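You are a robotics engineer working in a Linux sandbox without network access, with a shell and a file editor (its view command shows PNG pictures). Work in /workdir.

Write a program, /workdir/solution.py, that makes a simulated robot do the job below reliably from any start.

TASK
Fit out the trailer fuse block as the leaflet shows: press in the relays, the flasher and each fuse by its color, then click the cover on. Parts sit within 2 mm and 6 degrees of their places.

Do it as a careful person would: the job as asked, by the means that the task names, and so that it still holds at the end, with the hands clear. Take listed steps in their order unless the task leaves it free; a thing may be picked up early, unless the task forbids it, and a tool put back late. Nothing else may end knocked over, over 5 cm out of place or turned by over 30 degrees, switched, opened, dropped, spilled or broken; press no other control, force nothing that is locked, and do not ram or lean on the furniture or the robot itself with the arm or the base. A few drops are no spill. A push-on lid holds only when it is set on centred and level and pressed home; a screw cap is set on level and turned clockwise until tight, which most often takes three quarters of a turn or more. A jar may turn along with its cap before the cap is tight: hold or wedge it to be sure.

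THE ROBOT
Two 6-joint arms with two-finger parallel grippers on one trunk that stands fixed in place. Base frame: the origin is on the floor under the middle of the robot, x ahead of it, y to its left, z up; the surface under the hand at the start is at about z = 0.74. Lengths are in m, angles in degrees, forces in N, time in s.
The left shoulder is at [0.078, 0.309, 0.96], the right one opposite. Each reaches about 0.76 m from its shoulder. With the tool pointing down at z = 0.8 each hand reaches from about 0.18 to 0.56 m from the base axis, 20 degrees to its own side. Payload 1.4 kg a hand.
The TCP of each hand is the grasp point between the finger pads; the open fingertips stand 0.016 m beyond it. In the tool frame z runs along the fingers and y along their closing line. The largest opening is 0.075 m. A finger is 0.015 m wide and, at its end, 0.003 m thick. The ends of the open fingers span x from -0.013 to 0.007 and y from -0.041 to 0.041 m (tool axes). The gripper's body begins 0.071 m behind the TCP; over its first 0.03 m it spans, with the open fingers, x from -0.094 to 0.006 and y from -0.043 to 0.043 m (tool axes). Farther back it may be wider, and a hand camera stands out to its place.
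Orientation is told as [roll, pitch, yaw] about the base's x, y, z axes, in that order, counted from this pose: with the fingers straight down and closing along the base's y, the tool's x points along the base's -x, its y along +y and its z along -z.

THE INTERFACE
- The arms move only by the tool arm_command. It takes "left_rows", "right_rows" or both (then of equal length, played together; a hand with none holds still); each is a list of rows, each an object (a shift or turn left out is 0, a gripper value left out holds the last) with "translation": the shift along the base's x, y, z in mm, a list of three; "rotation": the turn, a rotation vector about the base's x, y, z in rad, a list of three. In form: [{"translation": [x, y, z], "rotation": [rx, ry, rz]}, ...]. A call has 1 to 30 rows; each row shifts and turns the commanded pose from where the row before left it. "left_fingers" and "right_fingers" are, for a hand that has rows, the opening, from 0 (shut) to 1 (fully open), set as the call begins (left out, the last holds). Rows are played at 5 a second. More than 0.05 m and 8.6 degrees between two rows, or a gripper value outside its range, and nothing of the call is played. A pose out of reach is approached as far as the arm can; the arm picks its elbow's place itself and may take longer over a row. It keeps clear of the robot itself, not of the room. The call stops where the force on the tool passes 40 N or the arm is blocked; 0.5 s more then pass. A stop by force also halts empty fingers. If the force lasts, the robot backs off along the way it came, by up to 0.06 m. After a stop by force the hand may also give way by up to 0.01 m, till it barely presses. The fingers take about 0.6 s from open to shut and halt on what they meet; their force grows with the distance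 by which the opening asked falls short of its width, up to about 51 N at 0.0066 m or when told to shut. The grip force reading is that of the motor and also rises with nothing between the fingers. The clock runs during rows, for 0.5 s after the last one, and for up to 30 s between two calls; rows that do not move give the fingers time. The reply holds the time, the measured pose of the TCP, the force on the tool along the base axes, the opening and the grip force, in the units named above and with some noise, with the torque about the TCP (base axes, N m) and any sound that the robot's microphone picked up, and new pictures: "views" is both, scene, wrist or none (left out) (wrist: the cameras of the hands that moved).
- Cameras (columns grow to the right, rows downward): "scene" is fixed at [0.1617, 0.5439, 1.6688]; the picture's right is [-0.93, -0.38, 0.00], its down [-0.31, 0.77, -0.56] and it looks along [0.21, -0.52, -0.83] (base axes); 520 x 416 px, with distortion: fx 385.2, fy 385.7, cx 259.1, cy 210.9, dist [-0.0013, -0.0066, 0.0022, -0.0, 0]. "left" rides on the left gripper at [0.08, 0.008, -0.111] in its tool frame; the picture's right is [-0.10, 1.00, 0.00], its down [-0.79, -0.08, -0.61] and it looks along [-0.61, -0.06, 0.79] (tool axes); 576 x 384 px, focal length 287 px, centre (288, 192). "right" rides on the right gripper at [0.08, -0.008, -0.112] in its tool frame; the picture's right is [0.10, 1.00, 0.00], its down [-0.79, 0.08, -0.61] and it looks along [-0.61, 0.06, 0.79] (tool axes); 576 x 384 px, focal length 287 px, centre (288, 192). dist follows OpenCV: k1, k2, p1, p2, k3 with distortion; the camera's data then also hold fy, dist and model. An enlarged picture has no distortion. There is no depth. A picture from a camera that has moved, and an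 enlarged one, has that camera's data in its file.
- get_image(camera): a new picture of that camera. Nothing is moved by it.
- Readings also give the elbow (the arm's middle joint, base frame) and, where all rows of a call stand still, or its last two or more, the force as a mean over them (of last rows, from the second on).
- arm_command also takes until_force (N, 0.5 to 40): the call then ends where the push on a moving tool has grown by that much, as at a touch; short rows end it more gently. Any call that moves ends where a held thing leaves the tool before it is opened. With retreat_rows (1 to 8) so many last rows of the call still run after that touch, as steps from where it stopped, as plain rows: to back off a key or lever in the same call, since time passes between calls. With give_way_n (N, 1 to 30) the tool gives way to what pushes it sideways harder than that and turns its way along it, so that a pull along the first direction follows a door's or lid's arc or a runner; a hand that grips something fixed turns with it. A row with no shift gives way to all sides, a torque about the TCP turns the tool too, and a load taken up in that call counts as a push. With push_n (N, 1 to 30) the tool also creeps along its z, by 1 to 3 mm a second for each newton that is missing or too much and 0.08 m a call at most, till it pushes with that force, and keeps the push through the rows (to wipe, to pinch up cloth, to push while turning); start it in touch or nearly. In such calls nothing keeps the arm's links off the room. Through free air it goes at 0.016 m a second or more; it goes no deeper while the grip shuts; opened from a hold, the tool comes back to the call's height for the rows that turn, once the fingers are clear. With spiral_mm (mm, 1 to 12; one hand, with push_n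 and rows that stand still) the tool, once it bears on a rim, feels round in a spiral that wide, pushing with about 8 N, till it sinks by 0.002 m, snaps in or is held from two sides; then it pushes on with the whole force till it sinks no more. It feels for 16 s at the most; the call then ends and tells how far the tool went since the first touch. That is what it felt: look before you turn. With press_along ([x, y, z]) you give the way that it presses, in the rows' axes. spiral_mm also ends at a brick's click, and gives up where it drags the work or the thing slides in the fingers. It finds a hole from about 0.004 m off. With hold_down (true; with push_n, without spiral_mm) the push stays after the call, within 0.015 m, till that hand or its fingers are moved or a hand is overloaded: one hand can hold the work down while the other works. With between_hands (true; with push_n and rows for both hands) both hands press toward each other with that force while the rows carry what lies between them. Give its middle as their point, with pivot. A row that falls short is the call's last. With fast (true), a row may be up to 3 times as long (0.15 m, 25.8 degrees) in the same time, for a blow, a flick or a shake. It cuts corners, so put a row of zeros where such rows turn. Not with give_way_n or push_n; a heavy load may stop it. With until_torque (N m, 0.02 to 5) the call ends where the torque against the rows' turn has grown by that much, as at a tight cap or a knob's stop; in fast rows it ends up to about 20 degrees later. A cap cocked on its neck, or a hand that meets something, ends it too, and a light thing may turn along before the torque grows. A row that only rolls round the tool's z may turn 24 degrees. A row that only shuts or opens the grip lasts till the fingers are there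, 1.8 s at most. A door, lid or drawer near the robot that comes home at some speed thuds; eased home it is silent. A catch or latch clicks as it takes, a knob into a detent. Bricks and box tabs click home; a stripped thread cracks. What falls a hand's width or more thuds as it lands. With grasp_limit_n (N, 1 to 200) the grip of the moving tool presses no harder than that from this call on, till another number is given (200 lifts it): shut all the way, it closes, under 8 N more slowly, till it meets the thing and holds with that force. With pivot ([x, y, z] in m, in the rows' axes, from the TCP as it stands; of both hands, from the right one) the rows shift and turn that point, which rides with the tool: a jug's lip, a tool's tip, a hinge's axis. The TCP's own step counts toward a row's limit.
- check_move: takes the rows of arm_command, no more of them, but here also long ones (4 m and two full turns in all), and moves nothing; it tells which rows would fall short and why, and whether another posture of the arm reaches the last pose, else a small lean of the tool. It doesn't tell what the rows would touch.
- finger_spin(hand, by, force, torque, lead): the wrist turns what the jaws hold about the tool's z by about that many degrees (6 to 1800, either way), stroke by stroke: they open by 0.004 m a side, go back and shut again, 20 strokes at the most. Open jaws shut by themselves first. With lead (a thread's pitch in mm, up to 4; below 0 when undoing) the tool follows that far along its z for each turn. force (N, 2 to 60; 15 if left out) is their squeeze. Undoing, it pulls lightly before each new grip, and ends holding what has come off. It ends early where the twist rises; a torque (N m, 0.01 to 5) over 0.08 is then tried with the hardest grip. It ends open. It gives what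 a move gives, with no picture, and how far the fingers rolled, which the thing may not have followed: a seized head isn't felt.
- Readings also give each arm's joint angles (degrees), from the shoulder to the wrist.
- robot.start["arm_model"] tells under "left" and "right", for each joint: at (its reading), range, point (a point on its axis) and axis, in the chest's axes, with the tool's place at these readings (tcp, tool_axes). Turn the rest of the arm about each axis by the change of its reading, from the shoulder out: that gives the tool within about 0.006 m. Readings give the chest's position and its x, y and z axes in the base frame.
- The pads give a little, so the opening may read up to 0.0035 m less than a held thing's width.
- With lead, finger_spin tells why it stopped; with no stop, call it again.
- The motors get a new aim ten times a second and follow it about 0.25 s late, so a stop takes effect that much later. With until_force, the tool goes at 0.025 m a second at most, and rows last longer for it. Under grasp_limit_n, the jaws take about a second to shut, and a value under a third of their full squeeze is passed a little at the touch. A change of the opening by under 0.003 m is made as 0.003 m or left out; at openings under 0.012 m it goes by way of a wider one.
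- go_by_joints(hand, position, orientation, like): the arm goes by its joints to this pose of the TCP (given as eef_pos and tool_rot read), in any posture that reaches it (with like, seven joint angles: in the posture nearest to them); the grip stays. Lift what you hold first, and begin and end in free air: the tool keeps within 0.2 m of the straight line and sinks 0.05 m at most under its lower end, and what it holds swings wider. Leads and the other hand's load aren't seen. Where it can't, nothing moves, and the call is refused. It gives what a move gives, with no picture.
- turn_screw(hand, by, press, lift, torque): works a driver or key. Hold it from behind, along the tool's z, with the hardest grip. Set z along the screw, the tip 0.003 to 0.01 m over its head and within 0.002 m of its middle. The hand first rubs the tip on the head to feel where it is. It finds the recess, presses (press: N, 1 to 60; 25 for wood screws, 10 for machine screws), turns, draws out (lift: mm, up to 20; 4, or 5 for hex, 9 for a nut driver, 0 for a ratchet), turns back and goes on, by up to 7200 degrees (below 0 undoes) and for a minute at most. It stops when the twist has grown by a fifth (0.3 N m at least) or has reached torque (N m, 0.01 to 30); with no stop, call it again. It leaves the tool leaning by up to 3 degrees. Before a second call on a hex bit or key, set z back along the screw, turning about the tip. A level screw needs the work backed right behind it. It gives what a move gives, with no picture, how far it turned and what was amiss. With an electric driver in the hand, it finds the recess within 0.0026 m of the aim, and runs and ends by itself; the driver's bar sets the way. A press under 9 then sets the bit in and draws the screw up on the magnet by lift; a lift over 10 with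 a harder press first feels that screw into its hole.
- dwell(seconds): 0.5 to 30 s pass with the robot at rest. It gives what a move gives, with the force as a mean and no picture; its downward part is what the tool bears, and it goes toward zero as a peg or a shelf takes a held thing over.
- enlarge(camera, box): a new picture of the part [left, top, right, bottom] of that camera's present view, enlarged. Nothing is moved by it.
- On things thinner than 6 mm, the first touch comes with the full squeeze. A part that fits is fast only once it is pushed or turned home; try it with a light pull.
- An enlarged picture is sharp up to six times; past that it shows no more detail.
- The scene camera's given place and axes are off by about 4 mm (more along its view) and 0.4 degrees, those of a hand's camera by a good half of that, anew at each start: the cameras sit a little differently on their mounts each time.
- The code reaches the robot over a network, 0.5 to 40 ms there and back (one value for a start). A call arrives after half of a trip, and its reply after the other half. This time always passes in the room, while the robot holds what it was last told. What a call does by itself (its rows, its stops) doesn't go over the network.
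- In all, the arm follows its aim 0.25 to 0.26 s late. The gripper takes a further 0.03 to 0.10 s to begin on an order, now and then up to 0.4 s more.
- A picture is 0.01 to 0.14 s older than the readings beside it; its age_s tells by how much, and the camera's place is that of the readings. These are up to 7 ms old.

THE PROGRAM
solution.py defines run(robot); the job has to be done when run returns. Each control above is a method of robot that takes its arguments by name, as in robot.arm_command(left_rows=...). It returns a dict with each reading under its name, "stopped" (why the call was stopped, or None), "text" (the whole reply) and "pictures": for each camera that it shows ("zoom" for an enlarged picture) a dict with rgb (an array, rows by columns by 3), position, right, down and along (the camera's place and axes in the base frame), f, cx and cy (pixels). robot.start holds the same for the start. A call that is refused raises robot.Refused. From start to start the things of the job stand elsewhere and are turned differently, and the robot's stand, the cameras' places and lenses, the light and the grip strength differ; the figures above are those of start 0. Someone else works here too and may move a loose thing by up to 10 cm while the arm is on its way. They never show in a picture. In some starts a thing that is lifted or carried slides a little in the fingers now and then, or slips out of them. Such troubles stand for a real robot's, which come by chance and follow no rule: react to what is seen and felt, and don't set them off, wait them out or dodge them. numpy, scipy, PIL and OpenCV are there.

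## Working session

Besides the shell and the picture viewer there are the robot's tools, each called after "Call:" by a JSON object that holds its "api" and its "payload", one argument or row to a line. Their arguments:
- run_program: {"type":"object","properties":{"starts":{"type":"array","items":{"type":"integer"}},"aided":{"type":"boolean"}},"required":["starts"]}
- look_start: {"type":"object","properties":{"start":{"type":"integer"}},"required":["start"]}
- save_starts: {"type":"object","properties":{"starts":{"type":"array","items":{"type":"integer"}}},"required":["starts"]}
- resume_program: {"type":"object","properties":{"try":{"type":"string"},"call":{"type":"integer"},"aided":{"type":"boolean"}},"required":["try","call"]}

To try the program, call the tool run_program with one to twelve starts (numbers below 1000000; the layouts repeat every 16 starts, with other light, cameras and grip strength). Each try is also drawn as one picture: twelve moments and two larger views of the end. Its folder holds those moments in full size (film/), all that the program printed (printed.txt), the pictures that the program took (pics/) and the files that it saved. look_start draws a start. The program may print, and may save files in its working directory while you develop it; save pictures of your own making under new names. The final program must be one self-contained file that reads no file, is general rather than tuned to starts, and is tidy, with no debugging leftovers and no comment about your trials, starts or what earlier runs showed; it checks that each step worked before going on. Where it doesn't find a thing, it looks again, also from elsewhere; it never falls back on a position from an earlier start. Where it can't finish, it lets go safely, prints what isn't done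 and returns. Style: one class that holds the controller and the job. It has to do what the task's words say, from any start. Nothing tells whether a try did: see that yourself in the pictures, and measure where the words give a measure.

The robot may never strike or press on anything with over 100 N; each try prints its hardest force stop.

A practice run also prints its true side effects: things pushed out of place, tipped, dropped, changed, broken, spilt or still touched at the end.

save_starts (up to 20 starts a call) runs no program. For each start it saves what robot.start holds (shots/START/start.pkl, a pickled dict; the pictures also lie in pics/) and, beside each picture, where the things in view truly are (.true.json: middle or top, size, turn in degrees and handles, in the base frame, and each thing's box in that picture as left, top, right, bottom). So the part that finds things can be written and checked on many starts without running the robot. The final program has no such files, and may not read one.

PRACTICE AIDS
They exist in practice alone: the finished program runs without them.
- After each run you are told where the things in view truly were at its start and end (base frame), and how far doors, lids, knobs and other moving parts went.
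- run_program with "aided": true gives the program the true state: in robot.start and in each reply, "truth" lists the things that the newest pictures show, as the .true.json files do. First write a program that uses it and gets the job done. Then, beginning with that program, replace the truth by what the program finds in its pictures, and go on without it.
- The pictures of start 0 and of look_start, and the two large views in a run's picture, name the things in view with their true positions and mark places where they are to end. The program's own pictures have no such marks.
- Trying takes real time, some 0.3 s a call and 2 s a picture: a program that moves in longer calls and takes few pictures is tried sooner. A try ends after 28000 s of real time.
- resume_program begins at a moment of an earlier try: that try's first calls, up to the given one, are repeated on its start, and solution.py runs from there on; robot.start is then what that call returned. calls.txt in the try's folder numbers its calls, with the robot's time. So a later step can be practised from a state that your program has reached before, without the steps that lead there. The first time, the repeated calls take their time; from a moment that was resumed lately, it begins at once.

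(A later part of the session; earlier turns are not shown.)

View /workdir/v/a.png

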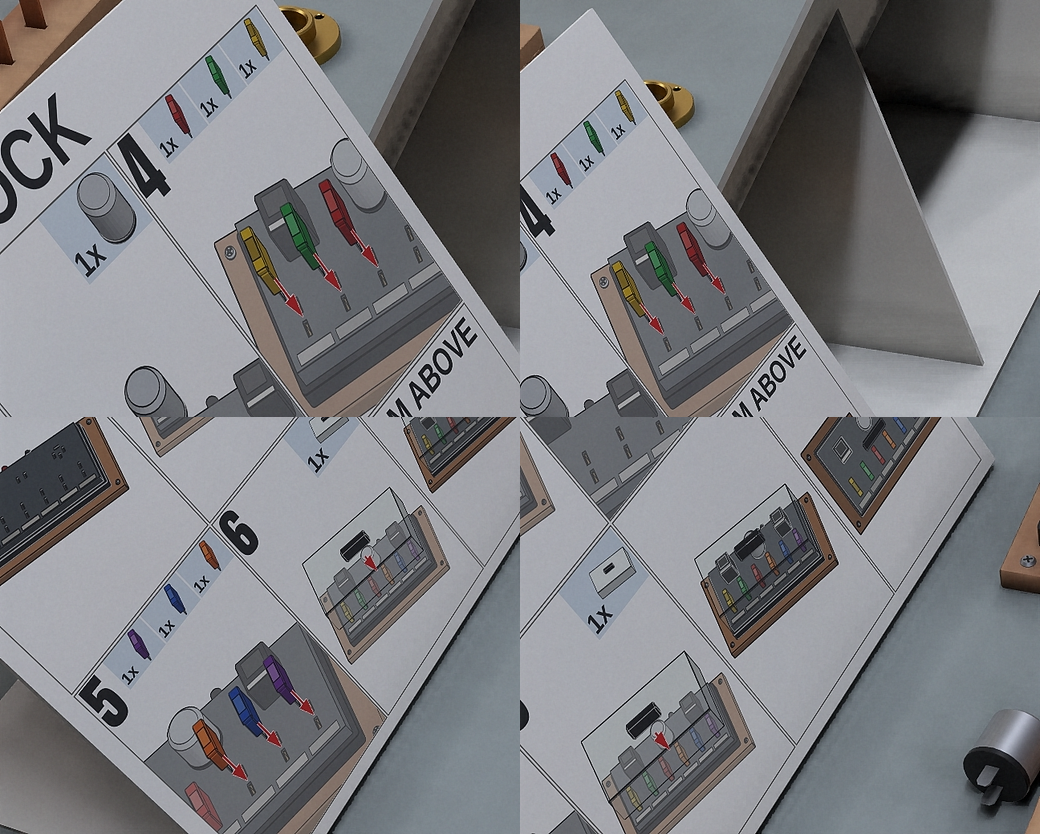

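```bash
cd /workdir
cat > kin.py <<'EOF'
import numpy as np
from scipy.spatial.transform import Rotation as Rot
R0=np.diag([-1.,1,-1])
def rpy2R(rpy): return Rot.from_euler('xyz',rpy,degrees=True).as_matrix()@R0
def R2rpy(R): return Rot.from_matrix(R@R0.T).as_euler('xyz',degrees=True)
def rv(v): return Rot.from_rotvec(v).as_matrix()
def logR(R): return Rot.from_matrix(R).as_rotvec()
class Arm:
    def __init__(s,m,chest=(0,0,.96)):
        k=[0,1,3,4,5,6]
        s.at=np.radians(np.array(m['at'])[k]); s.rng=np.radians(np.array(m['range'])[k])
        s.pt=np.array(m['point'])[k]+chest; s.ax=np.array(m['axis'])[k]; s.ax/=np.linalg.norm(s.ax,axis=1)[:,None]
        s.tcp=np.array(m['tcp'])+chest; u,_,v=np.linalg.svd(np.array(m['tool_axes']).T); s.R=u@v
    def fk(s,q,full=False):
        R=np.eye(3);t=np.zeros(3);P=[];A=[]
        for i in range(6):
            P.append(R@s.pt[i]+t);A.append(R@s.ax[i])
            r=rv(s.ax[i]*(q[i]-s.at[i])); t=t+R@(s.pt[i]-r@s.pt[i]); R=R@r
        p=R@s.tcp+t
        if full: return p,R@s.R,np.array(P),np.array(A)
        return p,R@s.R
EOF
python3 -c "
from kin import *
import pickle
np.set_printoptions(precision=4,suppress=True)
for s in (0,1,5):
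  d=pickle.load(open(f'shots/{s}/start.pkl','rb'))
  for h in ('left','right'):
    a=Arm(d['arm_model'][h])
    p,R,P,A=a.fk(np.radians([0,0,90,0,90,0]),True)
    if s<1: print(h,p,R,P,A,sep='\n')
    else: print(p,R2rpy(R),P.ravel())
    print(rpy2R(d[h+'_tool_rot'])@a.R.T)  if s==0 else 0
    c=d['pictures'][h]; Rt=a.R
    print('cam',Rt.T@(c['position']-a.tcp),(Rt.T@np.array([c['right'],c['down'],c['along']]).T).T.ravel())
import cv2
d=pickle.load(open('shots/3/start.pkl','rb'));c=d['pictures']['scene']
def bp(c,u,v,z):
    r=c['along']+c['right']*(u-c['cx'])/c['f']+c['down']*(v-c['cy'])/c['f']
    return c['position']+r*(z-c['position'][2])/r[2]
for u,v in ((1150,975),(1206,838),(1275,985)): print(bp(c,(u-832)/1.6,(v-666)/1.6,0.752))
"
```

```text
left
[0.5653 0.3    1.24  ]
[[ 0.      0.      1.    ]
 [ 0.0001  1.     -0.    ]
 [-1.      0.0001  0.    ]]
[[0.06   0.3    0.9191]
 [0.08   0.3    0.96  ]
 [0.08   0.3    1.224 ]
 [0.325  0.3    1.284 ]
 [0.3991 0.3    1.3235]
 [0.4344 0.3    1.284 ]]
[[ 0.  0. -1.]
 [ 0.  1.  0.]
 [ 0.  1. -0.]
 [ 0.  1. -0.]
 [ 0.  0.  1.]
 [-1.  0. -0.]]
[[ 1.      0.0006 -0.0007]
 [-0.0006  1.      0.0003]
 [ 0.0007 -0.0003  1.    ]]
cam [ 0.0817  0.0072 -0.109 ] [-0.0978  0.9952  0.0002 -0.7869 -0.0772 -0.6122 -0.6093 -0.06    0.7907]
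right
[ 0.5653 -0.2999  1.2399]
[[ 0.0001 -0.0001  1.    ]
 [ 0.0001  1.      0.0001]
 [-1.      0.0001  0.0001]]
[[ 0.06   -0.3     0.9191]
 [ 0.0799 -0.3     0.96  ]
 [ 0.08   -0.3     1.224 ]
 [ 0.325  -0.3     1.284 ]
 [ 0.399  -0.3     1.3235]
 [ 0.4343 -0.3     1.2839]]
[[ 0.      0.      1.    ]
 [-0.0001  1.      0.    ]
 [-0.0001  1.      0.    ]
 [-0.0001  1.      0.    ]
 [ 0.      0.     -1.    ]
 [ 1.      0.0001  0.0001]]
[[ 1.     -0.0003  0.0008]
 [ 0.0003  1.     -0.0008]
 [-0.0008  0.0008  1.    ]]
cam [ 0.079  -0.0069 -0.1125] [ 0.0976  0.9952 -0.0002 -0.787   0.0771 -0.6122 -0.6092  0.06    0.7907]
[0.5653 0.3    1.24  ] [ 63.1921 -89.9934 -63.1918] [0.06   0.3    0.9191 0.08   0.3    0.96   0.08   0.3    1.224  0.325
 0.3    1.284  0.3989 0.3001 1.3235 0.4343 0.3001 1.284 ]
cam [ 0.0785  0.0065 -0.1095] [-0.0967  0.9953  0.0005 -0.7871 -0.0761 -0.612  -0.6092 -0.0595  0.7908]
[ 0.5653 -0.3001  1.24  ] [ 27.1654 -89.9911 -27.1743] [ 0.06   -0.3     0.9191  0.08   -0.3     0.96    0.08   -0.2999  1.2239
  0.325  -0.3     1.284   0.3991 -0.3     1.3235  0.4343 -0.3     1.284 ]
cam [ 0.0807 -0.0077 -0.1126] [ 0.0981  0.9951  0.0006 -0.7872  0.0779 -0.6117 -0.6088  0.0597  0.7911]
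[0.5653 0.2999 1.24  ] [ 81.5285 -89.999  -81.5291] [0.06   0.3    0.9191 0.08   0.3    0.96   0.08   0.3    1.224  0.325
 0.3    1.284  0.3989 0.2999 1.3235 0.4343 0.3    1.284 ]
cam [ 0.0804  0.0068 -0.1102] [-0.0976  0.9953  0.0009 -0.7863 -0.0764 -0.6131 -0.61   -0.0604  0.7901]
[ 0.5653 -0.3     1.2401] [ 144.0836  -89.9872 -144.0788] [ 0.06   -0.3     0.9191  0.08   -0.3     0.96    0.08   -0.3     1.224
  0.3249 -0.3     1.284   0.399  -0.3     1.3235  0.4342 -0.3     1.284 ]
cam [ 0.0794 -0.0069 -0.1124] [ 0.0975  0.9953  0.0014 -0.7863  0.0778 -0.613  -0.6102  0.0587  0.7901]
[ 0.5092 -0.1366  0.752 ]
[ 0.5157 -0.3964  0.752 ]
[ 0.3705 -0.1539  0.752 ]
```

```bash
cd /workdir; cat > dev.py <<'EOF'
import numpy as np, pickle
from kin import *
np.set_printoptions(precision=4,suppress=True,linewidth=200)
def Rz(a): return rv([0,0,np.radians(a)])
def Ry(a): return rv([0,np.radians(a),0])
def Rx(a): return rv([np.radians(a),0,0])
class Dev:
    def __init__(s,robot):
        s.r=robot; s.last=dict(robot.start); s.log=[]
        s.cmd={h:s.pose(h) for h in('left','right')}
    def pose(s,h): return np.array(s.last[h+'_eef_pos']),rpy2R(s.last[h+'_tool_rot'])
    def keep(s,r,tag=''):
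        s.last.update(r); s.log.append((tag,r)); return r
    def move(s,h,p,R,step=.03,ang=6,hold=0,show=True,**kw):
        p0,R0_=s.cmd[h]; p=np.array(p,float)
        d=p-p0; w=logR(R@R0_.T)
        n=int(max(1,np.ceil(np.linalg.norm(d)/step),np.ceil(np.degrees(np.linalg.norm(w))/ang)))
        rows=[dict(translation=list(d/n*1000),rotation=list(w/n))]*n+[dict(translation=[0,0,0])]*hold
        for i in range(0,len(rows),30):
            r=s.keep(s.r.arm_command(**{h+'_rows':rows[i:i+30]},**kw),'move')
        s.cmd[h]=(p,R)
        if show: s.show(h,r)
        return r
    def show(s,h,r):
        p,R=s.cmd[h]; pm,Rm=s.pose(h)
        print('t%.1f'%r['clock'],'cmd',p,'err',((pm-p)*1000).round(1),np.degrees(logR(Rm@R.T)).round(1),'F',r[h+'_wrist_force'],'q',r[h+'_joint angles'],r[h+'_finger_gap'],r[h+'_grasp_force'],r['stopped'])
    def pic(s,c,box=None,tag=''):
        r=s.r.get_image(camera=c) if box is None else s.r.enlarge(camera=c,box=box)
        s.log.append((tag or 'pic',dict(r,**{k:v for k,v in s.last.items() if k not in r and k not in('pictures','truth')})))
        return r['pictures'][c if box is None else 'zoom']
    def save(s): pickle.dump(s.log,open('log.pkl','wb'))
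def proj(c,P):
    d=np.asarray(P)-c['position']
    z=d@c['along']
    return np.stack([c['cx']+c['f']*(d@c['right'])/z,c['cy']+c['f']*(d@c['down'])/z],-1)
def bp(c,u,v,z):
    r=c['along']+c['right']*(u-c['cx'])/c['f']+c['down']*(v-c['cy'])/c['f']
    return c['position']+r*(z-c['position'][2])/r[2]
EOF
cat > solution.py <<'EOF'
import sys,os
sys.path.insert(0,'/workdir')
print(os.getcwd())
from dev import *
def run(robot):
    d=Dev(robot)
    h='right'
    r=d.move(h,[0.40,-0.27,0.90],R0); print(r['text'])
    d.pic(h)
    d.move(h,[0.44,-0.27,0.86],R0)
    d.pic(h)
    d.move(h,[0.47,-0.27,0.84],R0)
    d.pic(h)
    d.pic(h,[144,60,432,252])
    d.move(h,[0.42,-0.27,0.86],Ry(30)@R0)
    d.pic(h)
    d.move(h,[0.42,-0.27,0.86],Ry(30)@R0,right_fingers=0)
    d.pic(h)
    d.pic(h,[200,60,376,200])
    d.save()
EOF
```

```text
(no output)
```

Call:
{"api": "run_program", "payload": {
  "starts": [3]
}}

```text
start 3: the program ran to its end; ended at 6 s after 12 calls; force stops 0; side effects: none; picture: runs/003_start3/film.png
truly, at the start (base frame, m): maxi fuse middle [0.382, -0.115, 0.744], turned -8.0 degrees; maxi fuse middle [0.257, 0.098, 0.744], turned 33.0 degrees; maxi fuse middle [0.254, -0.113, 0.744], turned -154.0 degrees; maxi fuse middle [0.315, -0.021, 0.763], turned -90.0 degrees; maxi fuse middle [0.235, -0.041, 0.744], turned -65.0 degrees; maxi fuse middle [0.289, -0.264, 0.744], turned -60.0 degrees; cube relay middle [0.37, 0.074, 0.754], turned -163.0 degrees; cube relay middle [0.383, 0.012, 0.754], turned 22.0 degrees; flasher can middle [0.479, -0.034, 0.755], turned -22.0 degrees; fuse cover middle [0.364, -0.535, 0.776], turned 104.0 degrees; fuse leaflet middle [0.665, -0.033, 0.873], turned -96.0 degrees
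truly, at the end (base frame, m): maxi fuse middle [0.382, -0.115, 0.744], turned -8.0 degrees; maxi fuse middle [0.257, 0.098, 0.744], turned 33.0 degrees; maxi fuse middle [0.254, -0.113, 0.744], turned -154.0 degrees; maxi fuse middle [0.315, -0.021, 0.763], turned -90.0 degrees; maxi fuse middle [0.235, -0.041, 0.744], turned -65.0 degrees; maxi fuse middle [0.289, -0.264, 0.744], turned -60.0 degrees; cube relay middle [0.37, 0.074, 0.754], turned -163.0 degrees; cube relay middle [0.383, 0.012, 0.754], turned 22.0 degrees; flasher can middle [0.479, -0.034, 0.755], turned -22.0 degrees; fuse cover middle [0.364, -0.535, 0.776], turned 104.0 degrees; fuse leaflet middle [0.665, -0.033, 0.873], turned -96.0 degrees; motor leaflet middle [0.666, -0.5, 0.873], turned 90.0 degrees
/workdir/runs/003_start3
t1.8 cmd [ 0.4  -0.27  0.9 ] err [-9.9  2.4  0.1] [ 0.2  1.5 -1.2] F [-2.6, -0.7, -1.0] q [4.6, 26.1, 0.0, 90.9, 64.4, 89.6, 5.8] 0.0749 0.1 None
clock: 1.8
left_eef_pos: [0.2672, 0.0665, 0.9658]
left_tool_rot: [0.2, -0.8, -0.6]
left_wrist_force: [0.4, 1.2, 0.2]
left_ft_torque: [0.02, 0.01, 0.0]
left_finger_gap: 0.0749
left_grasp_force: 0.1
left_joint angles: [43.3, 15.2, 0.0, 90.4, 74.0, 90.7, 42.7]
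left_elbow: [0.125, 0.2388, 1.2149]
right_eef_pos: [0.3901, -0.2676, 0.9001]
right_tool_rot: [0.2, 1.5, -1.2]
right_wrist_force: [-2.6, -0.7, -1.0]
right_ft_torque: [0.08, 0.04, -0.09]
right_finger_gap: 0.0749
right_grasp_force: 0.1
right_joint angles: [4.6, 26.1, 0.0, 90.9, 64.4, 89.6, 5.8]
right_elbow: [0.1959, -0.2889, 1.197]
right joints allow a turn about the tool's z of: [110.0, -120.0]
chest position: [0.0, 0.0002, 0.96]
chest axes: [[1.0, 0.0, 0.0], [0.0, 1.0, 0.0], [0.0, 0.0, 1.0]]
t2.7 cmd [ 0.44 -0.27  0.86] err [-11.    4.5   0. ] [ 0.3  1.6 -0.3] F [-2.5, -0.5, -0.8] q [4.6, 37.0, 0.0, 83.2, 61.2, 89.6, 4.9] 0.0749 0.0 None
t3.6 cmd [ 0.47 -0.27  0.84] err [-3.3  4.   1.6] [ 0.4 -0.2 -0.4] F [-3.9, 0.8, -0.4] q [4.1, 45.2, 0.0, 73.3, 61.3, 89.6, 4.6] 0.0749 0.1 None
t5.0 cmd [ 0.42 -0.27  0.86] err [19.   2.3 -5. ] [ -0.8 -12.9  -0.1] F [-4.8, -0.1, -0.3] q [4.1, 57.4, 0.0, 53.4, 86.3, 89.5, 4.3] 0.0749 0.0 None
t6.1 cmd [ 0.42 -0.27  0.86] err [17.7  2.2 -4.6] [ -0.8 -12.6  -0.1] F [-3.8, 0.1, -0.9] q [4.1, 57.4, 0.0, 53.3, 86.7, 89.4, 4.3] 0.0 34.4 None
```

```bash
cd /workdir; cat > mont.py <<'EOF'
import cv2,numpy as np,glob,sys
# mont.py rundir cols scale idx...
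def mont(fs,cols,sc,out='v/a.png'):
    ims=[]
    for f in fs:
        im=cv2.imread(f) if isinstance(f,str) else f
        if sc!=1: im=cv2.resize(im,None,fx=sc,fy=sc,interpolation=cv2.INTER_AREA if sc<1 else cv2.INTER_CUBIC)
        im=im.copy()
        if isinstance(f,str): cv2.putText(im,f.split('/')[-1][:-4],(4,14),0,.45,(0,255,255),1)
        ims.append(im)
    H=max(i.shape[0] for i in ims);W=max(i.shape[1] for i in ims)
    rows=(len(ims)+cols-1)//cols
    o=np.zeros((H*rows,W*cols,3),np.uint8)
    for k,i in enumerate(ims): o[k//cols*H:k//cols*H+i.shape[0],k%cols*W:k%cols*W+i.shape[1]]=i
    cv2.imwrite(out,o)
if __name__=='__main__':
    d=sorted(glob.glob(f'runs/{sys.argv[1]}*'))[-1]
    fs=[f for f in sorted(glob.glob(d+'/pics/*.png')) if '000_' not in f]
    if len(sys.argv)>4: fs=[fs[int(i)] for i in sys.argv[4:]]
    print(len(fs)); mont(fs,int(sys.argv[2]),float(sys.argv[3]))
EOF
python3 mont.py 003 2 1
```

```text
7
```

View /workdir/v/a.png

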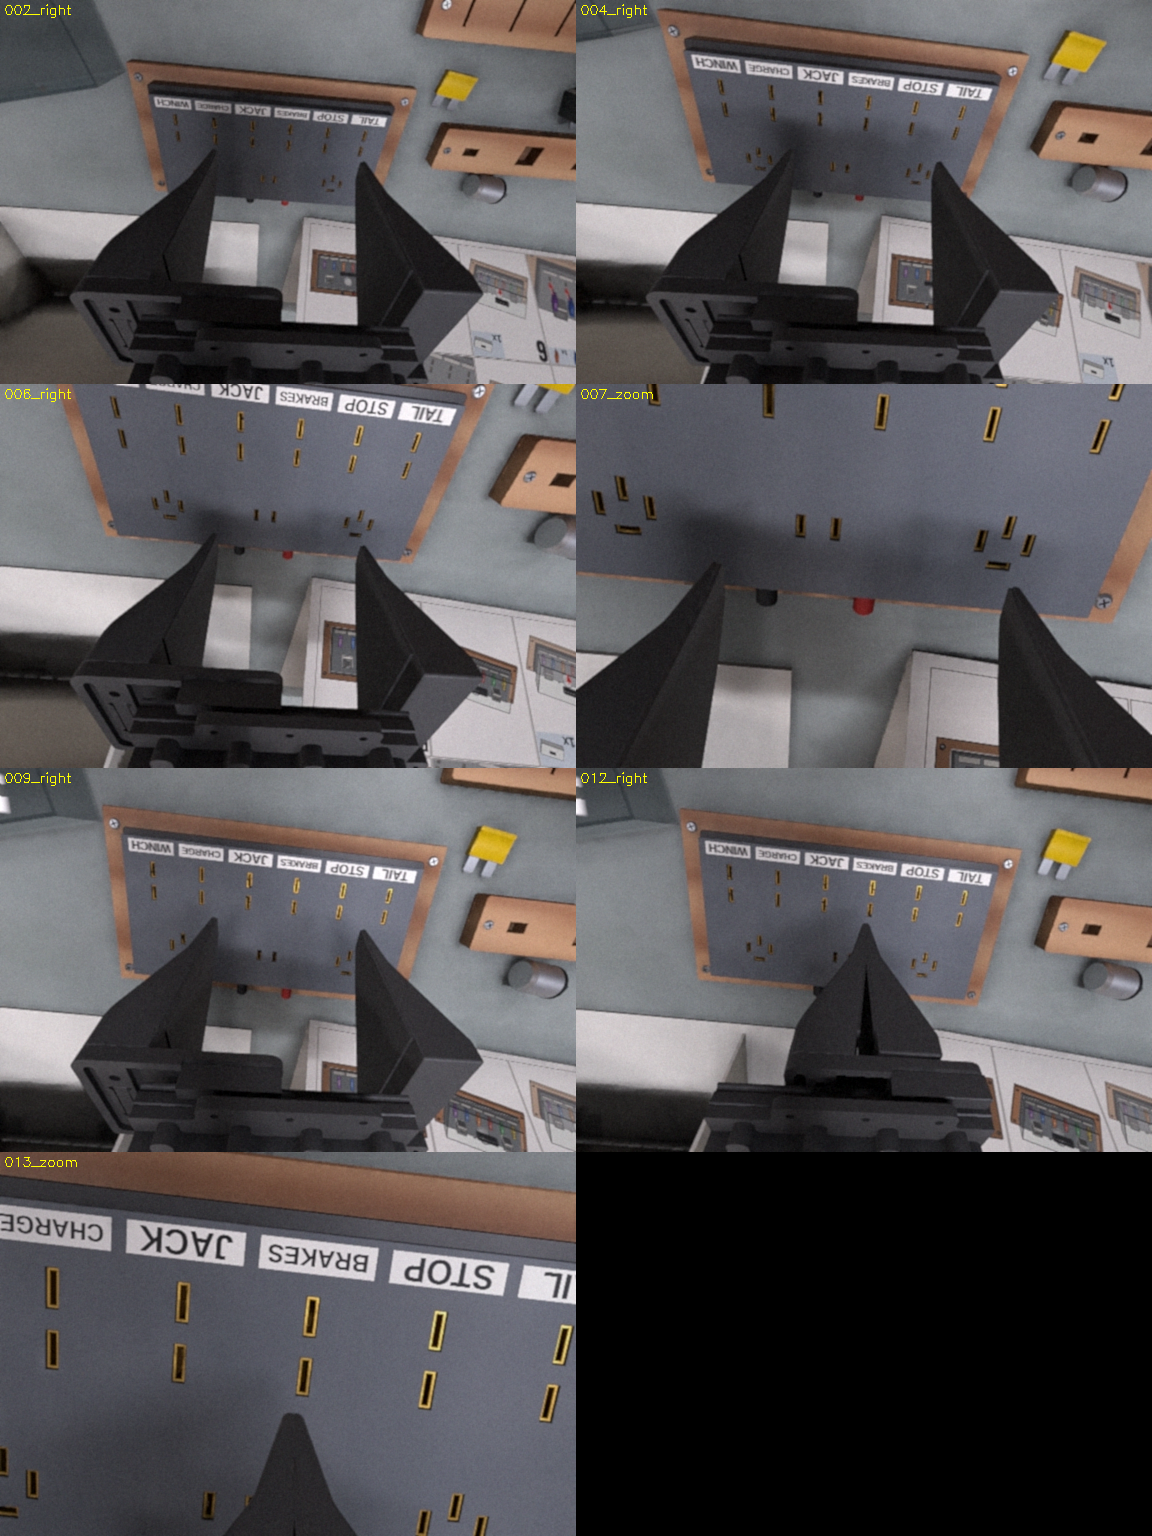

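```bash
cd /workdir; cat >> kin.py <<'EOF'
RC=np.array([[0,0,1.],[0,1,0],[-1,0,0]])
LO=np.array([-148,-88,2,-88,2,-118.]);HI=np.array([173,118,175,88,178,118.])
def ik(h,p,R):
    s=1 if h=='right' else -1
    W=np.array(p)-0.1663*R[:,2]-0.044*R[:,0]-[0.06,-0.3*s,0.96]
    a=np.arctan2(W[1],W[0]); r=np.hypot(W[0],W[1])-0.02
    c,sn=np.cos(a),np.sin(a)
    M=np.array([[c,sn,0],[-sn,c,0],[0,0,1]])@R@RC.T   # = Ry(phi) Rz(b) Rx(g)
    b=np.arcsin(np.clip(M[1,0],-1,1)); phi=np.arctan2(-M[2,0],M[0,0]); g=np.arctan2(-M[1,2],M[1,1])
    x=r-0.074*np.cos(phi); z=W[2]+0.074*np.sin(phi)
    L1,L2=0.264,np.hypot(.245,.06); D=np.hypot(x,z)
    ce=(D*D-L1*L1-L2*L2)/(2*L1*L2)
    if abs(ce)>1: return None
    e=np.arccos(ce)
    q2=np.arctan2(x,z)-np.arctan2(L2*np.sin(e),L1+L2*np.cos(e))
    q3=e+np.arctan2(.06,.245)
    q4=phi-q2-(q3-np.pi/2)
    return np.degrees([s*a,q2,q3,q4,np.pi/2-s*b,s*g])
def margin(h,p,R):
    q=ik(h,p,R)
    if q is None: return -99
    lo=LO.copy(); lo[2]=22
    return min((q-lo).min(),(HI-q).min())
EOF
python3 -c "
from dev import *
d=pickle.load(open('shots/0/start.pkl','rb'))
for h in('left','right'):
    a=Arm(d['arm_model'][h])
    q=np.array([20,40,80,30,60,50.]);print(ik(h,*a.fk(np.radians(q))))
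# max tilt per direction at table height, right arm; shoulder at (0.06,-0.3)
print('radius, for camera-side azimuth (rel. to radial; 180=toward robot): feasible pitch range about the closing line (+ = tool z leans to camera side)')
for r in (.15,.2,.25,.3,.35,.4,.45,.5,.55,.6):
    out=[]
    for yaw in (0,30,60,90,120):
        ok=[t for t in range(-90,91,5) if margin('right',[.06+r,-.3,.775],Rz(yaw)@Ry(t)@R0)>3]
        out.append(f'yaw{yaw}: {ok[0] if ok else None}..{ok[-1] if ok else None} ({len(ok)})')
    print(r,' | '.join(out))
"
```

```text
[19.9939 39.9976 80.0194 29.9835 59.9956 49.9917]
[20.0062 39.9833 80.0296 29.9802 59.9992 50.0089]
radius, for camera-side azimuth (rel. to radial; 180=toward robot): feasible pitch range about the closing line (+ = tool z leans to camera side)
0.15 yaw0: -20..70 (19) | yaw30: -20..70 (19) | yaw60: -50..80 (27) | yaw90: -30..90 (25) | yaw120: -5..90 (20)
0.2 yaw0: -30..55 (18) | yaw30: -35..60 (20) | yaw60: -65..70 (28) | yaw90: -35..85 (25) | yaw120: -5..90 (20)
0.25 yaw0: -40..45 (18) | yaw30: -50..50 (21) | yaw60: -75..65 (29) | yaw90: -40..80 (25) | yaw120: -5..90 (20)
0.3 yaw0: -55..35 (19) | yaw30: -65..40 (22) | yaw60: -80..55 (28) | yaw90: -45..75 (25) | yaw120: -5..85 (19)
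0.35 yaw0: -60..25 (18) | yaw30: -70..30 (21) | yaw60: -85..45 (27) | yaw90: -50..70 (25) | yaw120: 0..85 (18)
0.4 yaw0: -65..15 (17) | yaw30: -75..20 (20) | yaw60: -85..35 (25) | yaw90: -50..65 (24) | yaw120: 0..75 (16)
0.45 yaw0: -70..5 (16) | yaw30: -75..10 (18) | yaw60: -85..20 (22) | yaw90: -55..55 (23) | yaw120: 0..70 (15)
0.5 yaw0: -75..-5 (15) | yaw30: -80..-5 (16) | yaw60: -90..0 (19) | yaw90: -50..35 (18) | yaw120: 5..65 (13)
0.55 yaw0: -85..-15 (15) | yaw30: -85..-20 (14) | yaw60: -90..-20 (15) | yaw90: None..None (0) | yaw120: 5..60 (12)
0.6 yaw0: -90..-30 (13) | yaw30: -90..-30 (13) | yaw60: -90..-50 (9) | yaw90: None..None (0) | yaw120: 35..55 (5)
```

```bash
cd /workdir; cat >> dev.py <<'EOF'
CAM={'right':(np.array([.08,-.0075,-.112]),np.array([[.0976,.9952,0],[-.787,.077,-.6122],[-.6092,.06,.7907]]).T),
     'left':(np.array([.08,.0075,-.111]),np.array([[-.0976,.9952,0],[-.787,-.077,-.6122],[-.6092,-.06,.7907]]).T)}
def lookpose(h,target,dist,yaw,tilt,v=100):
    R=Rz(yaw)@Ry(tilt)@R0; c,Rc=CAM[h]
    ray=Rc@np.array([0,(v-192)/286.6,1]); ray/=np.linalg.norm(ray)
    return np.array(target)-R@(c+ray*dist),R
def zoomat(d,h,c,P,k,tag=''):
    u,v=proj(c,P); w,hh=288/k,192/k
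    u=np.clip(u,w,576-w);v=np.clip(v,hh,384-hh)
    return d.pic(h,[int(u-w),int(v-hh),int(u-w)+int(2*w),int(v-hh)+int(2*hh)],tag)
EOF
cat > solution.py <<'EOF'
import sys,os
sys.path.insert(0,'/workdir')
from dev import *
def run(robot):
    d=Dev(robot)
    d.move('left',[0.30,0.25,0.98],R0)
    h='right'
    B=[0.445,-0.27,0.775]
    for dist,yaw,tilt in ((.24,0,0),(.24,0,-25),(.26,60,0),(.24,90,20),(.24,-60,10),(.24,-90,-20)):
        p,R=lookpose(h,B,dist,yaw,tilt); print(margin(h,p,R),p)
        p[2]=max(p[2],.85)
        d.move(h,p,R); c=d.pic(h,tag='block'); zoomat(d,h,c,B,2,'blockz')
    C=[0.364,-0.535,0.78]
    for dist,yaw,tilt in ((.3,0,0),(.3,-70,-10)):
        p,R=lookpose(h,C,dist,yaw,tilt); print(margin(h,p,R),p)
        p[2]=max(p[2],.88)
        d.move(h,p,R); c=d.pic(h,tag='cover')
    d.move(h,[0.3,-0.4,0.95],R0)
    h='left'
    for P in ([0.37,0.074,0.754],[0.383,0.012,0.754],[0.479,-0.034,0.755],[0.257,0.098,0.744],[0.315,-0.021,0.763]):
      for dist,yaw,tilt in ((.19,-90,-15),(.19,20,-10)):
        p,R=lookpose(h,P,dist,yaw,tilt); print(margin(h,p,R),p)
        p[2]=max(p[2],.83)
        d.move(h,p,R); c=d.pic(h,tag='part'); zoomat(d,h,c,P,4,'partz')
    d.save()
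EOF
```

```text
(no output)
```

Call:
{"api": "run_program", "payload": {
  "starts": [3]
}}

```text
start 3: the program ran to its end; ended at 65 s after 54 calls; force stops 0; side effects: none; picture: runs/004_start3/film.png
truly, at the start (base frame, m): maxi fuse middle [0.382, -0.115, 0.744], turned -8.0 degrees; maxi fuse middle [0.257, 0.098, 0.744], turned 33.0 degrees; maxi fuse middle [0.254, -0.113, 0.744], turned -154.0 degrees; maxi fuse middle [0.315, -0.021, 0.763], turned -90.0 degrees; maxi fuse middle [0.235, -0.041, 0.744], turned -65.0 degrees; maxi fuse middle [0.289, -0.264, 0.744], turned -60.0 degrees; cube relay middle [0.37, 0.074, 0.754], turned -163.0 degrees; cube relay middle [0.383, 0.012, 0.754], turned 22.0 degrees; flasher can middle [0.479, -0.034, 0.755], turned -22.0 degrees; fuse cover middle [0.364, -0.535, 0.776], turned 104.0 degrees; fuse leaflet middle [0.665, -0.033, 0.873], turned -96.0 degrees
truly, at the end (base frame, m): maxi fuse middle [0.382, -0.115, 0.744], turned -8.0 degrees; maxi fuse middle [0.257, 0.098, 0.744], turned 33.0 degrees; maxi fuse middle [0.254, -0.113, 0.744], turned -154.0 degrees; maxi fuse middle [0.315, -0.021, 0.763], turned -90.0 degrees; maxi fuse middle [0.235, -0.041, 0.744], turned -65.0 degrees; maxi fuse middle [0.289, -0.264, 0.744], turned -60.0 degrees; cube relay middle [0.37, 0.074, 0.754], turned -163.0 degrees; cube relay middle [0.383, 0.012, 0.754], turned 22.0 degrees; flasher can middle [0.479, -0.034, 0.755], turned -22.0 degrees; fuse cover middle [0.364, -0.535, 0.776], turned 104.0 degrees; fuse leaflet middle [0.665, -0.033, 0.873], turned -96.0 degrees; motor leaflet middle [0.666, -0.5, 0.873], turned 90.0 degrees
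1.477471667420673 [ 0.3421 -0.5376  0.95  ]
t17.4 cmd [ 0.3421 -0.5376  0.95  ] err [ 21.3  47.  -20.2] [-2.6 16.  96.6] F [3.4, -0.5, 1.0] q [-19.5, 16.9, 0.0, 99.7, 66.6, 103.9, -116.2] 0.0749 0.1 None
25.888905310594716 [ 0.3441 -0.4879  0.9436]
t20.3 cmd [ 0.3441 -0.4879  0.9436] err [ 20.1  38.9 -12.5] [ 6.6 25.2 97.2] F [-3.0, 0.5, -1.2] q [-15.7, 28.4, 0.0, 83.5, 75.7, 100.8, -43.9] 0.0749 0.0 None
t23.2 cmd [ 0.3  -0.4   0.95] err [ 19.8  42.6 -17.4] [-2.6 16.1 95.3] F [1.7, -0.8, 0.3] q [4.2, 5.6, 0.0, 113.0, 70.3, 101.4, -90.8] 0.0749 0.0 None
49.61294523142734 [0.3689 0.0765 0.8233]
t26.9 cmd [0.3689 0.0765 0.83  ] err [-7.7 11.5 -0.7] [1.7 1.  2.2] F [-2.4, 1.9, 0.1] q [35.4, 27.5, 0.0, 104.6, 40.5, 78.9, -51.6] 0.0749 0.1 None
44.57085269312421 [0.3737 0.0742 0.8233]
t31.3 cmd [0.3737 0.0742 0.83  ] err [-3.6 -2.2  3.4] [-1.2 -0.4 -2.4] F [-2.8, 1.9, 0.5] q [34.3, 30.6, 0.0, 98.9, 43.4, 97.1, 51.5] 0.0749 0.2 None
44.747067307361355 [0.3819 0.0145 0.8233]
t35.6 cmd [0.3819 0.0145 0.83  ] err [2.5 6.3 3.2] [-0.2 -1.3  2.4] F [-3.2, 2.4, 0.1] q [40.9, 36.3, 0.0, 89.7, 42.6, 79.8, -45.8] 0.0749 0.0 None
36.73888103558018 [0.3867 0.0122 0.8233]
t40.0 cmd [0.3867 0.0122 0.83  ] err [-2.1 -0.9  5.4] [-1.2 -0.4 -2.3] F [-3.5, 3.1, 0.2] q [39.8, 40.4, 0.0, 82.0, 51.1, 97.8, 57.1] 0.0749 0.2 None
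5.199927474793679 [ 0.4779 -0.0315  0.8243]
t44.3 cmd [ 0.4779 -0.0315  0.83  ] err [ 5.8 -3.6 10.3] [-1.  -2.1  1.8] F [-2.8, 1.9, 0.3] q [38.5, 69.5, 0.0, 26.9, 71.5, 79.2, -48.8] 0.0749 0.0 None
-99 [ 0.4827 -0.0338  0.8243]
t46.9 cmd [ 0.4827 -0.0338  0.83  ] err [-0.6 -3.1  8.1] [ -2.7  -4.6 -56.7] F [-1.8, 1.2, 0.5] q [38.0, 74.4, 0.0, 17.9, 73.0, 88.4, 1.6] 0.0749 0.0 None
42.743678100927866 [0.2559 0.1005 0.8133]
t51.2 cmd [0.2559 0.1005 0.83  ] err [ 5.4  5.  -3.2] [ -1.   -2.2 -52.8] F [1.5, -1.1, -0.4] q [43.8, 10.5, 0.0, 128.9, 40.7, 75.0, -99.3] 0.0749 0.1 None
47.601731409324756 [0.2607 0.0982 0.8133]
t55.6 cmd [0.2607 0.0982 0.83  ] err [-5.8  6.  -2.1] [ -2.3  -2.2 -57.5] F [-0.2, 0.5, 0.2] q [43.8, 9.4, 0.0, 130.5, 27.6, 89.5, 6.5] 0.0749 0.0 None
48.29768651149912 [ 0.3139 -0.0185  0.8323]
t60.1 cmd [ 0.3139 -0.0185  0.8323] err [ 3.  11.6  1.6] [ -1.7  -3.2 -53.7] F [-1.5, 1.9, -0.2] q [49.9, 31.4, 0.0, 97.2, 48.9, 74.8, -93.9] 0.0749 0.0 None
37.15970817845209 [ 0.3187 -0.0208  0.8323]
t64.5 cmd [ 0.3187 -0.0208  0.8323] err [-3.4  5.3  1.9] [ -2.8  -3.3 -56.7] F [-1.6, 2.4, -0.2] q [50.0, 32.4, 0.0, 96.0, 38.0, 90.9, 13.3] 0.0749 0.0 None
```

```bash
cd /workdir; head -12 runs/004*/printed.txt | cut -c1-200; python3 mont.py 004 3 0.8 15 17 19 21 23 27 29 31 33
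```

```text
t2.0 cmd [0.3  0.25 0.98] err [ 7.1 -1.1 -2.6] [ 0.8 -0.8  1.6] F [1.5, -0.4, 0.7] q [10.3, 4.5, 0.0, 100.4, 74.5, 91.0, 12.0] 0.0749 0.1 None
21.18932472756265 [ 0.4435 -0.2706  0.8886]
t4.2 cmd [ 0.4435 -0.2706  0.8886] err [-7.4  2.7  2.8] [ 0.4  0.6 -0.7] F [-3.2, -0.7, -0.6] q [4.1, 36.0, 0.0, 77.4, 67.2, 89.6, 4.8] 0.0749 0.0 None
51.76760855311804 [ 0.3956 -0.2706  0.8773]
t5.7 cmd [ 0.3956 -0.2706  0.8773] err [-8.4 -1.3 -4.8] [0.5 3.3 0.1] F [1.3, 0.4, 0.5] q [5.0, 7.3, 0.0, 122.3, 28.8, 91.3, 4.7] 0.0749 0.1 None
20.15473730058784 [ 0.4419 -0.2778  0.9074]
t8.5 cmd [ 0.4419 -0.2778  0.9074] err [1.3 0.1 0.6] [ 1.2 -1.5 -2.4] F [-3.2, -1.0, -0.1] q [7.9, 30.7, 0.0, 81.7, 66.0, 89.1, -49.6] 0.0749 0.0 None
19.129520945847702 [ 0.4456 -0.2325  0.8823]
t10.3 cmd [ 0.4456 -0.2325  0.8823] err [-1.5  1.1  2.9] [ 1.9 -1.  -1.4] F [-1.1, -1.0, 0.0] q [22.9, 37.8, 0.0, 81.0, 68.0, 106.9, -64.5] 0.0749 0.0 None
15.737544254128252 [ 0.4536 -0.2861  0.8871]
t13.1 cmd [ 0.4536 -0.2861  0.8871] err [-4.5 29.4 -0.7] [-3.4  6.7 90.9] F [-2.5, -0.7, -0.2] q [12.1, 53.2, 0.0, 53.0, 86.7, 99.0, -17.5] 0.0749 0.0 None
14.642559029837017 [ 0.4444 -0.2298  0.8812]
9
```

View /workdir/v/a.png

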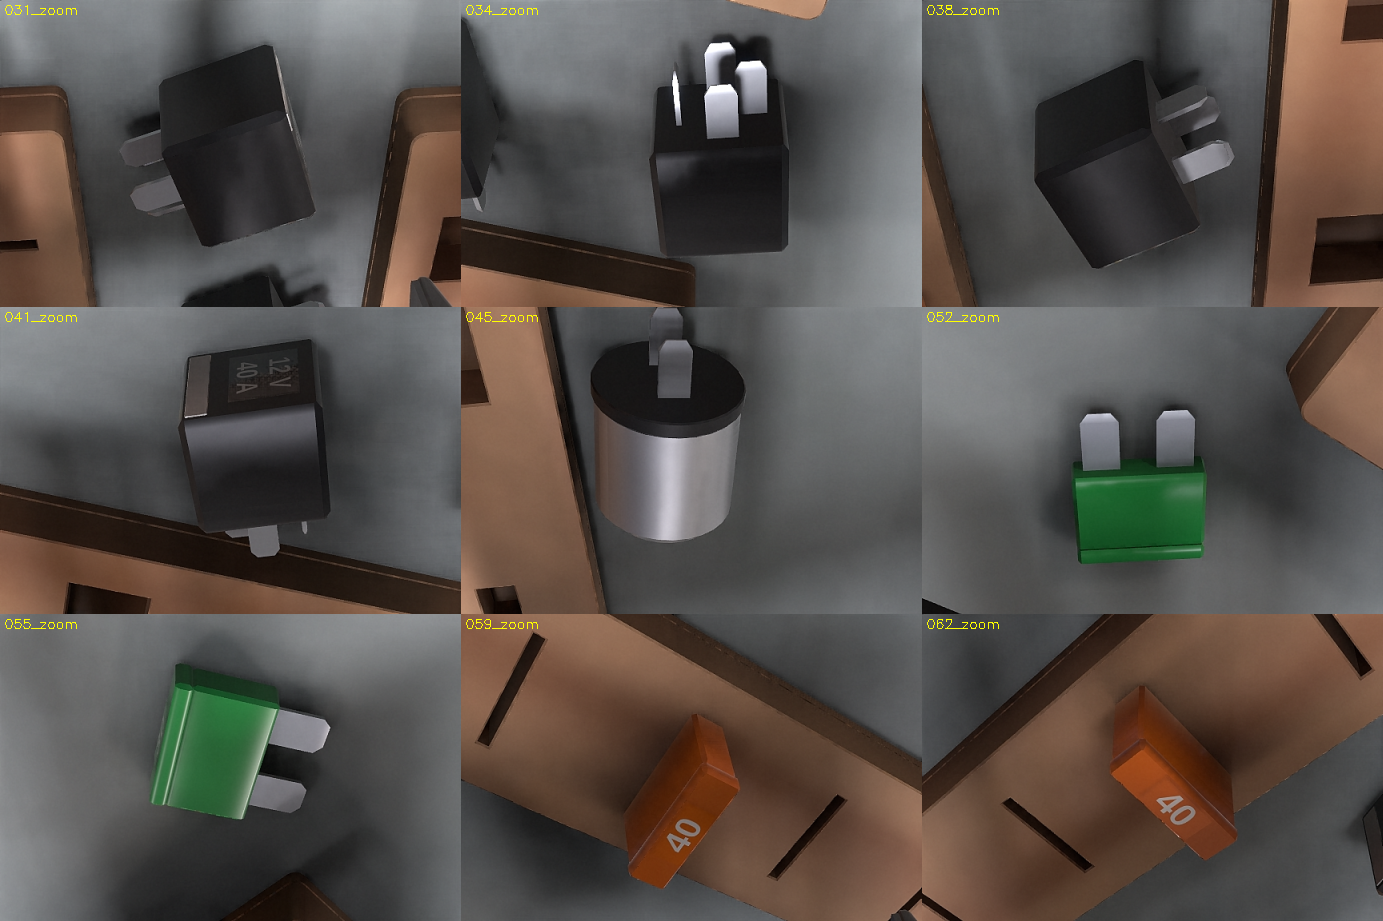

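```bash
cd /workdir
python3 -c "
from dev import *
import cv2
L=pickle.load(open('runs/004_start3/log.pkl','rb'))
from mont import mont
ims=[]
for tag,r in L:
    if tag=='blockz':
        c=r['pictures']['zoom']
        X,Y=np.meshgrid(np.arange(0,1200),np.arange(0,700))
        P=np.stack([.53-Y*.00025,-.12-X*.00025,0*X+.772],-1)
        uv=proj(c,P).astype(np.float32)
        ims.append(cv2.remap(c['rgb'][:,:,::-1].copy(),uv[...,0],uv[...,1],cv2.INTER_CUBIC))
mont(ims[:4],2,.6)
"
```

```text
(no output)
```

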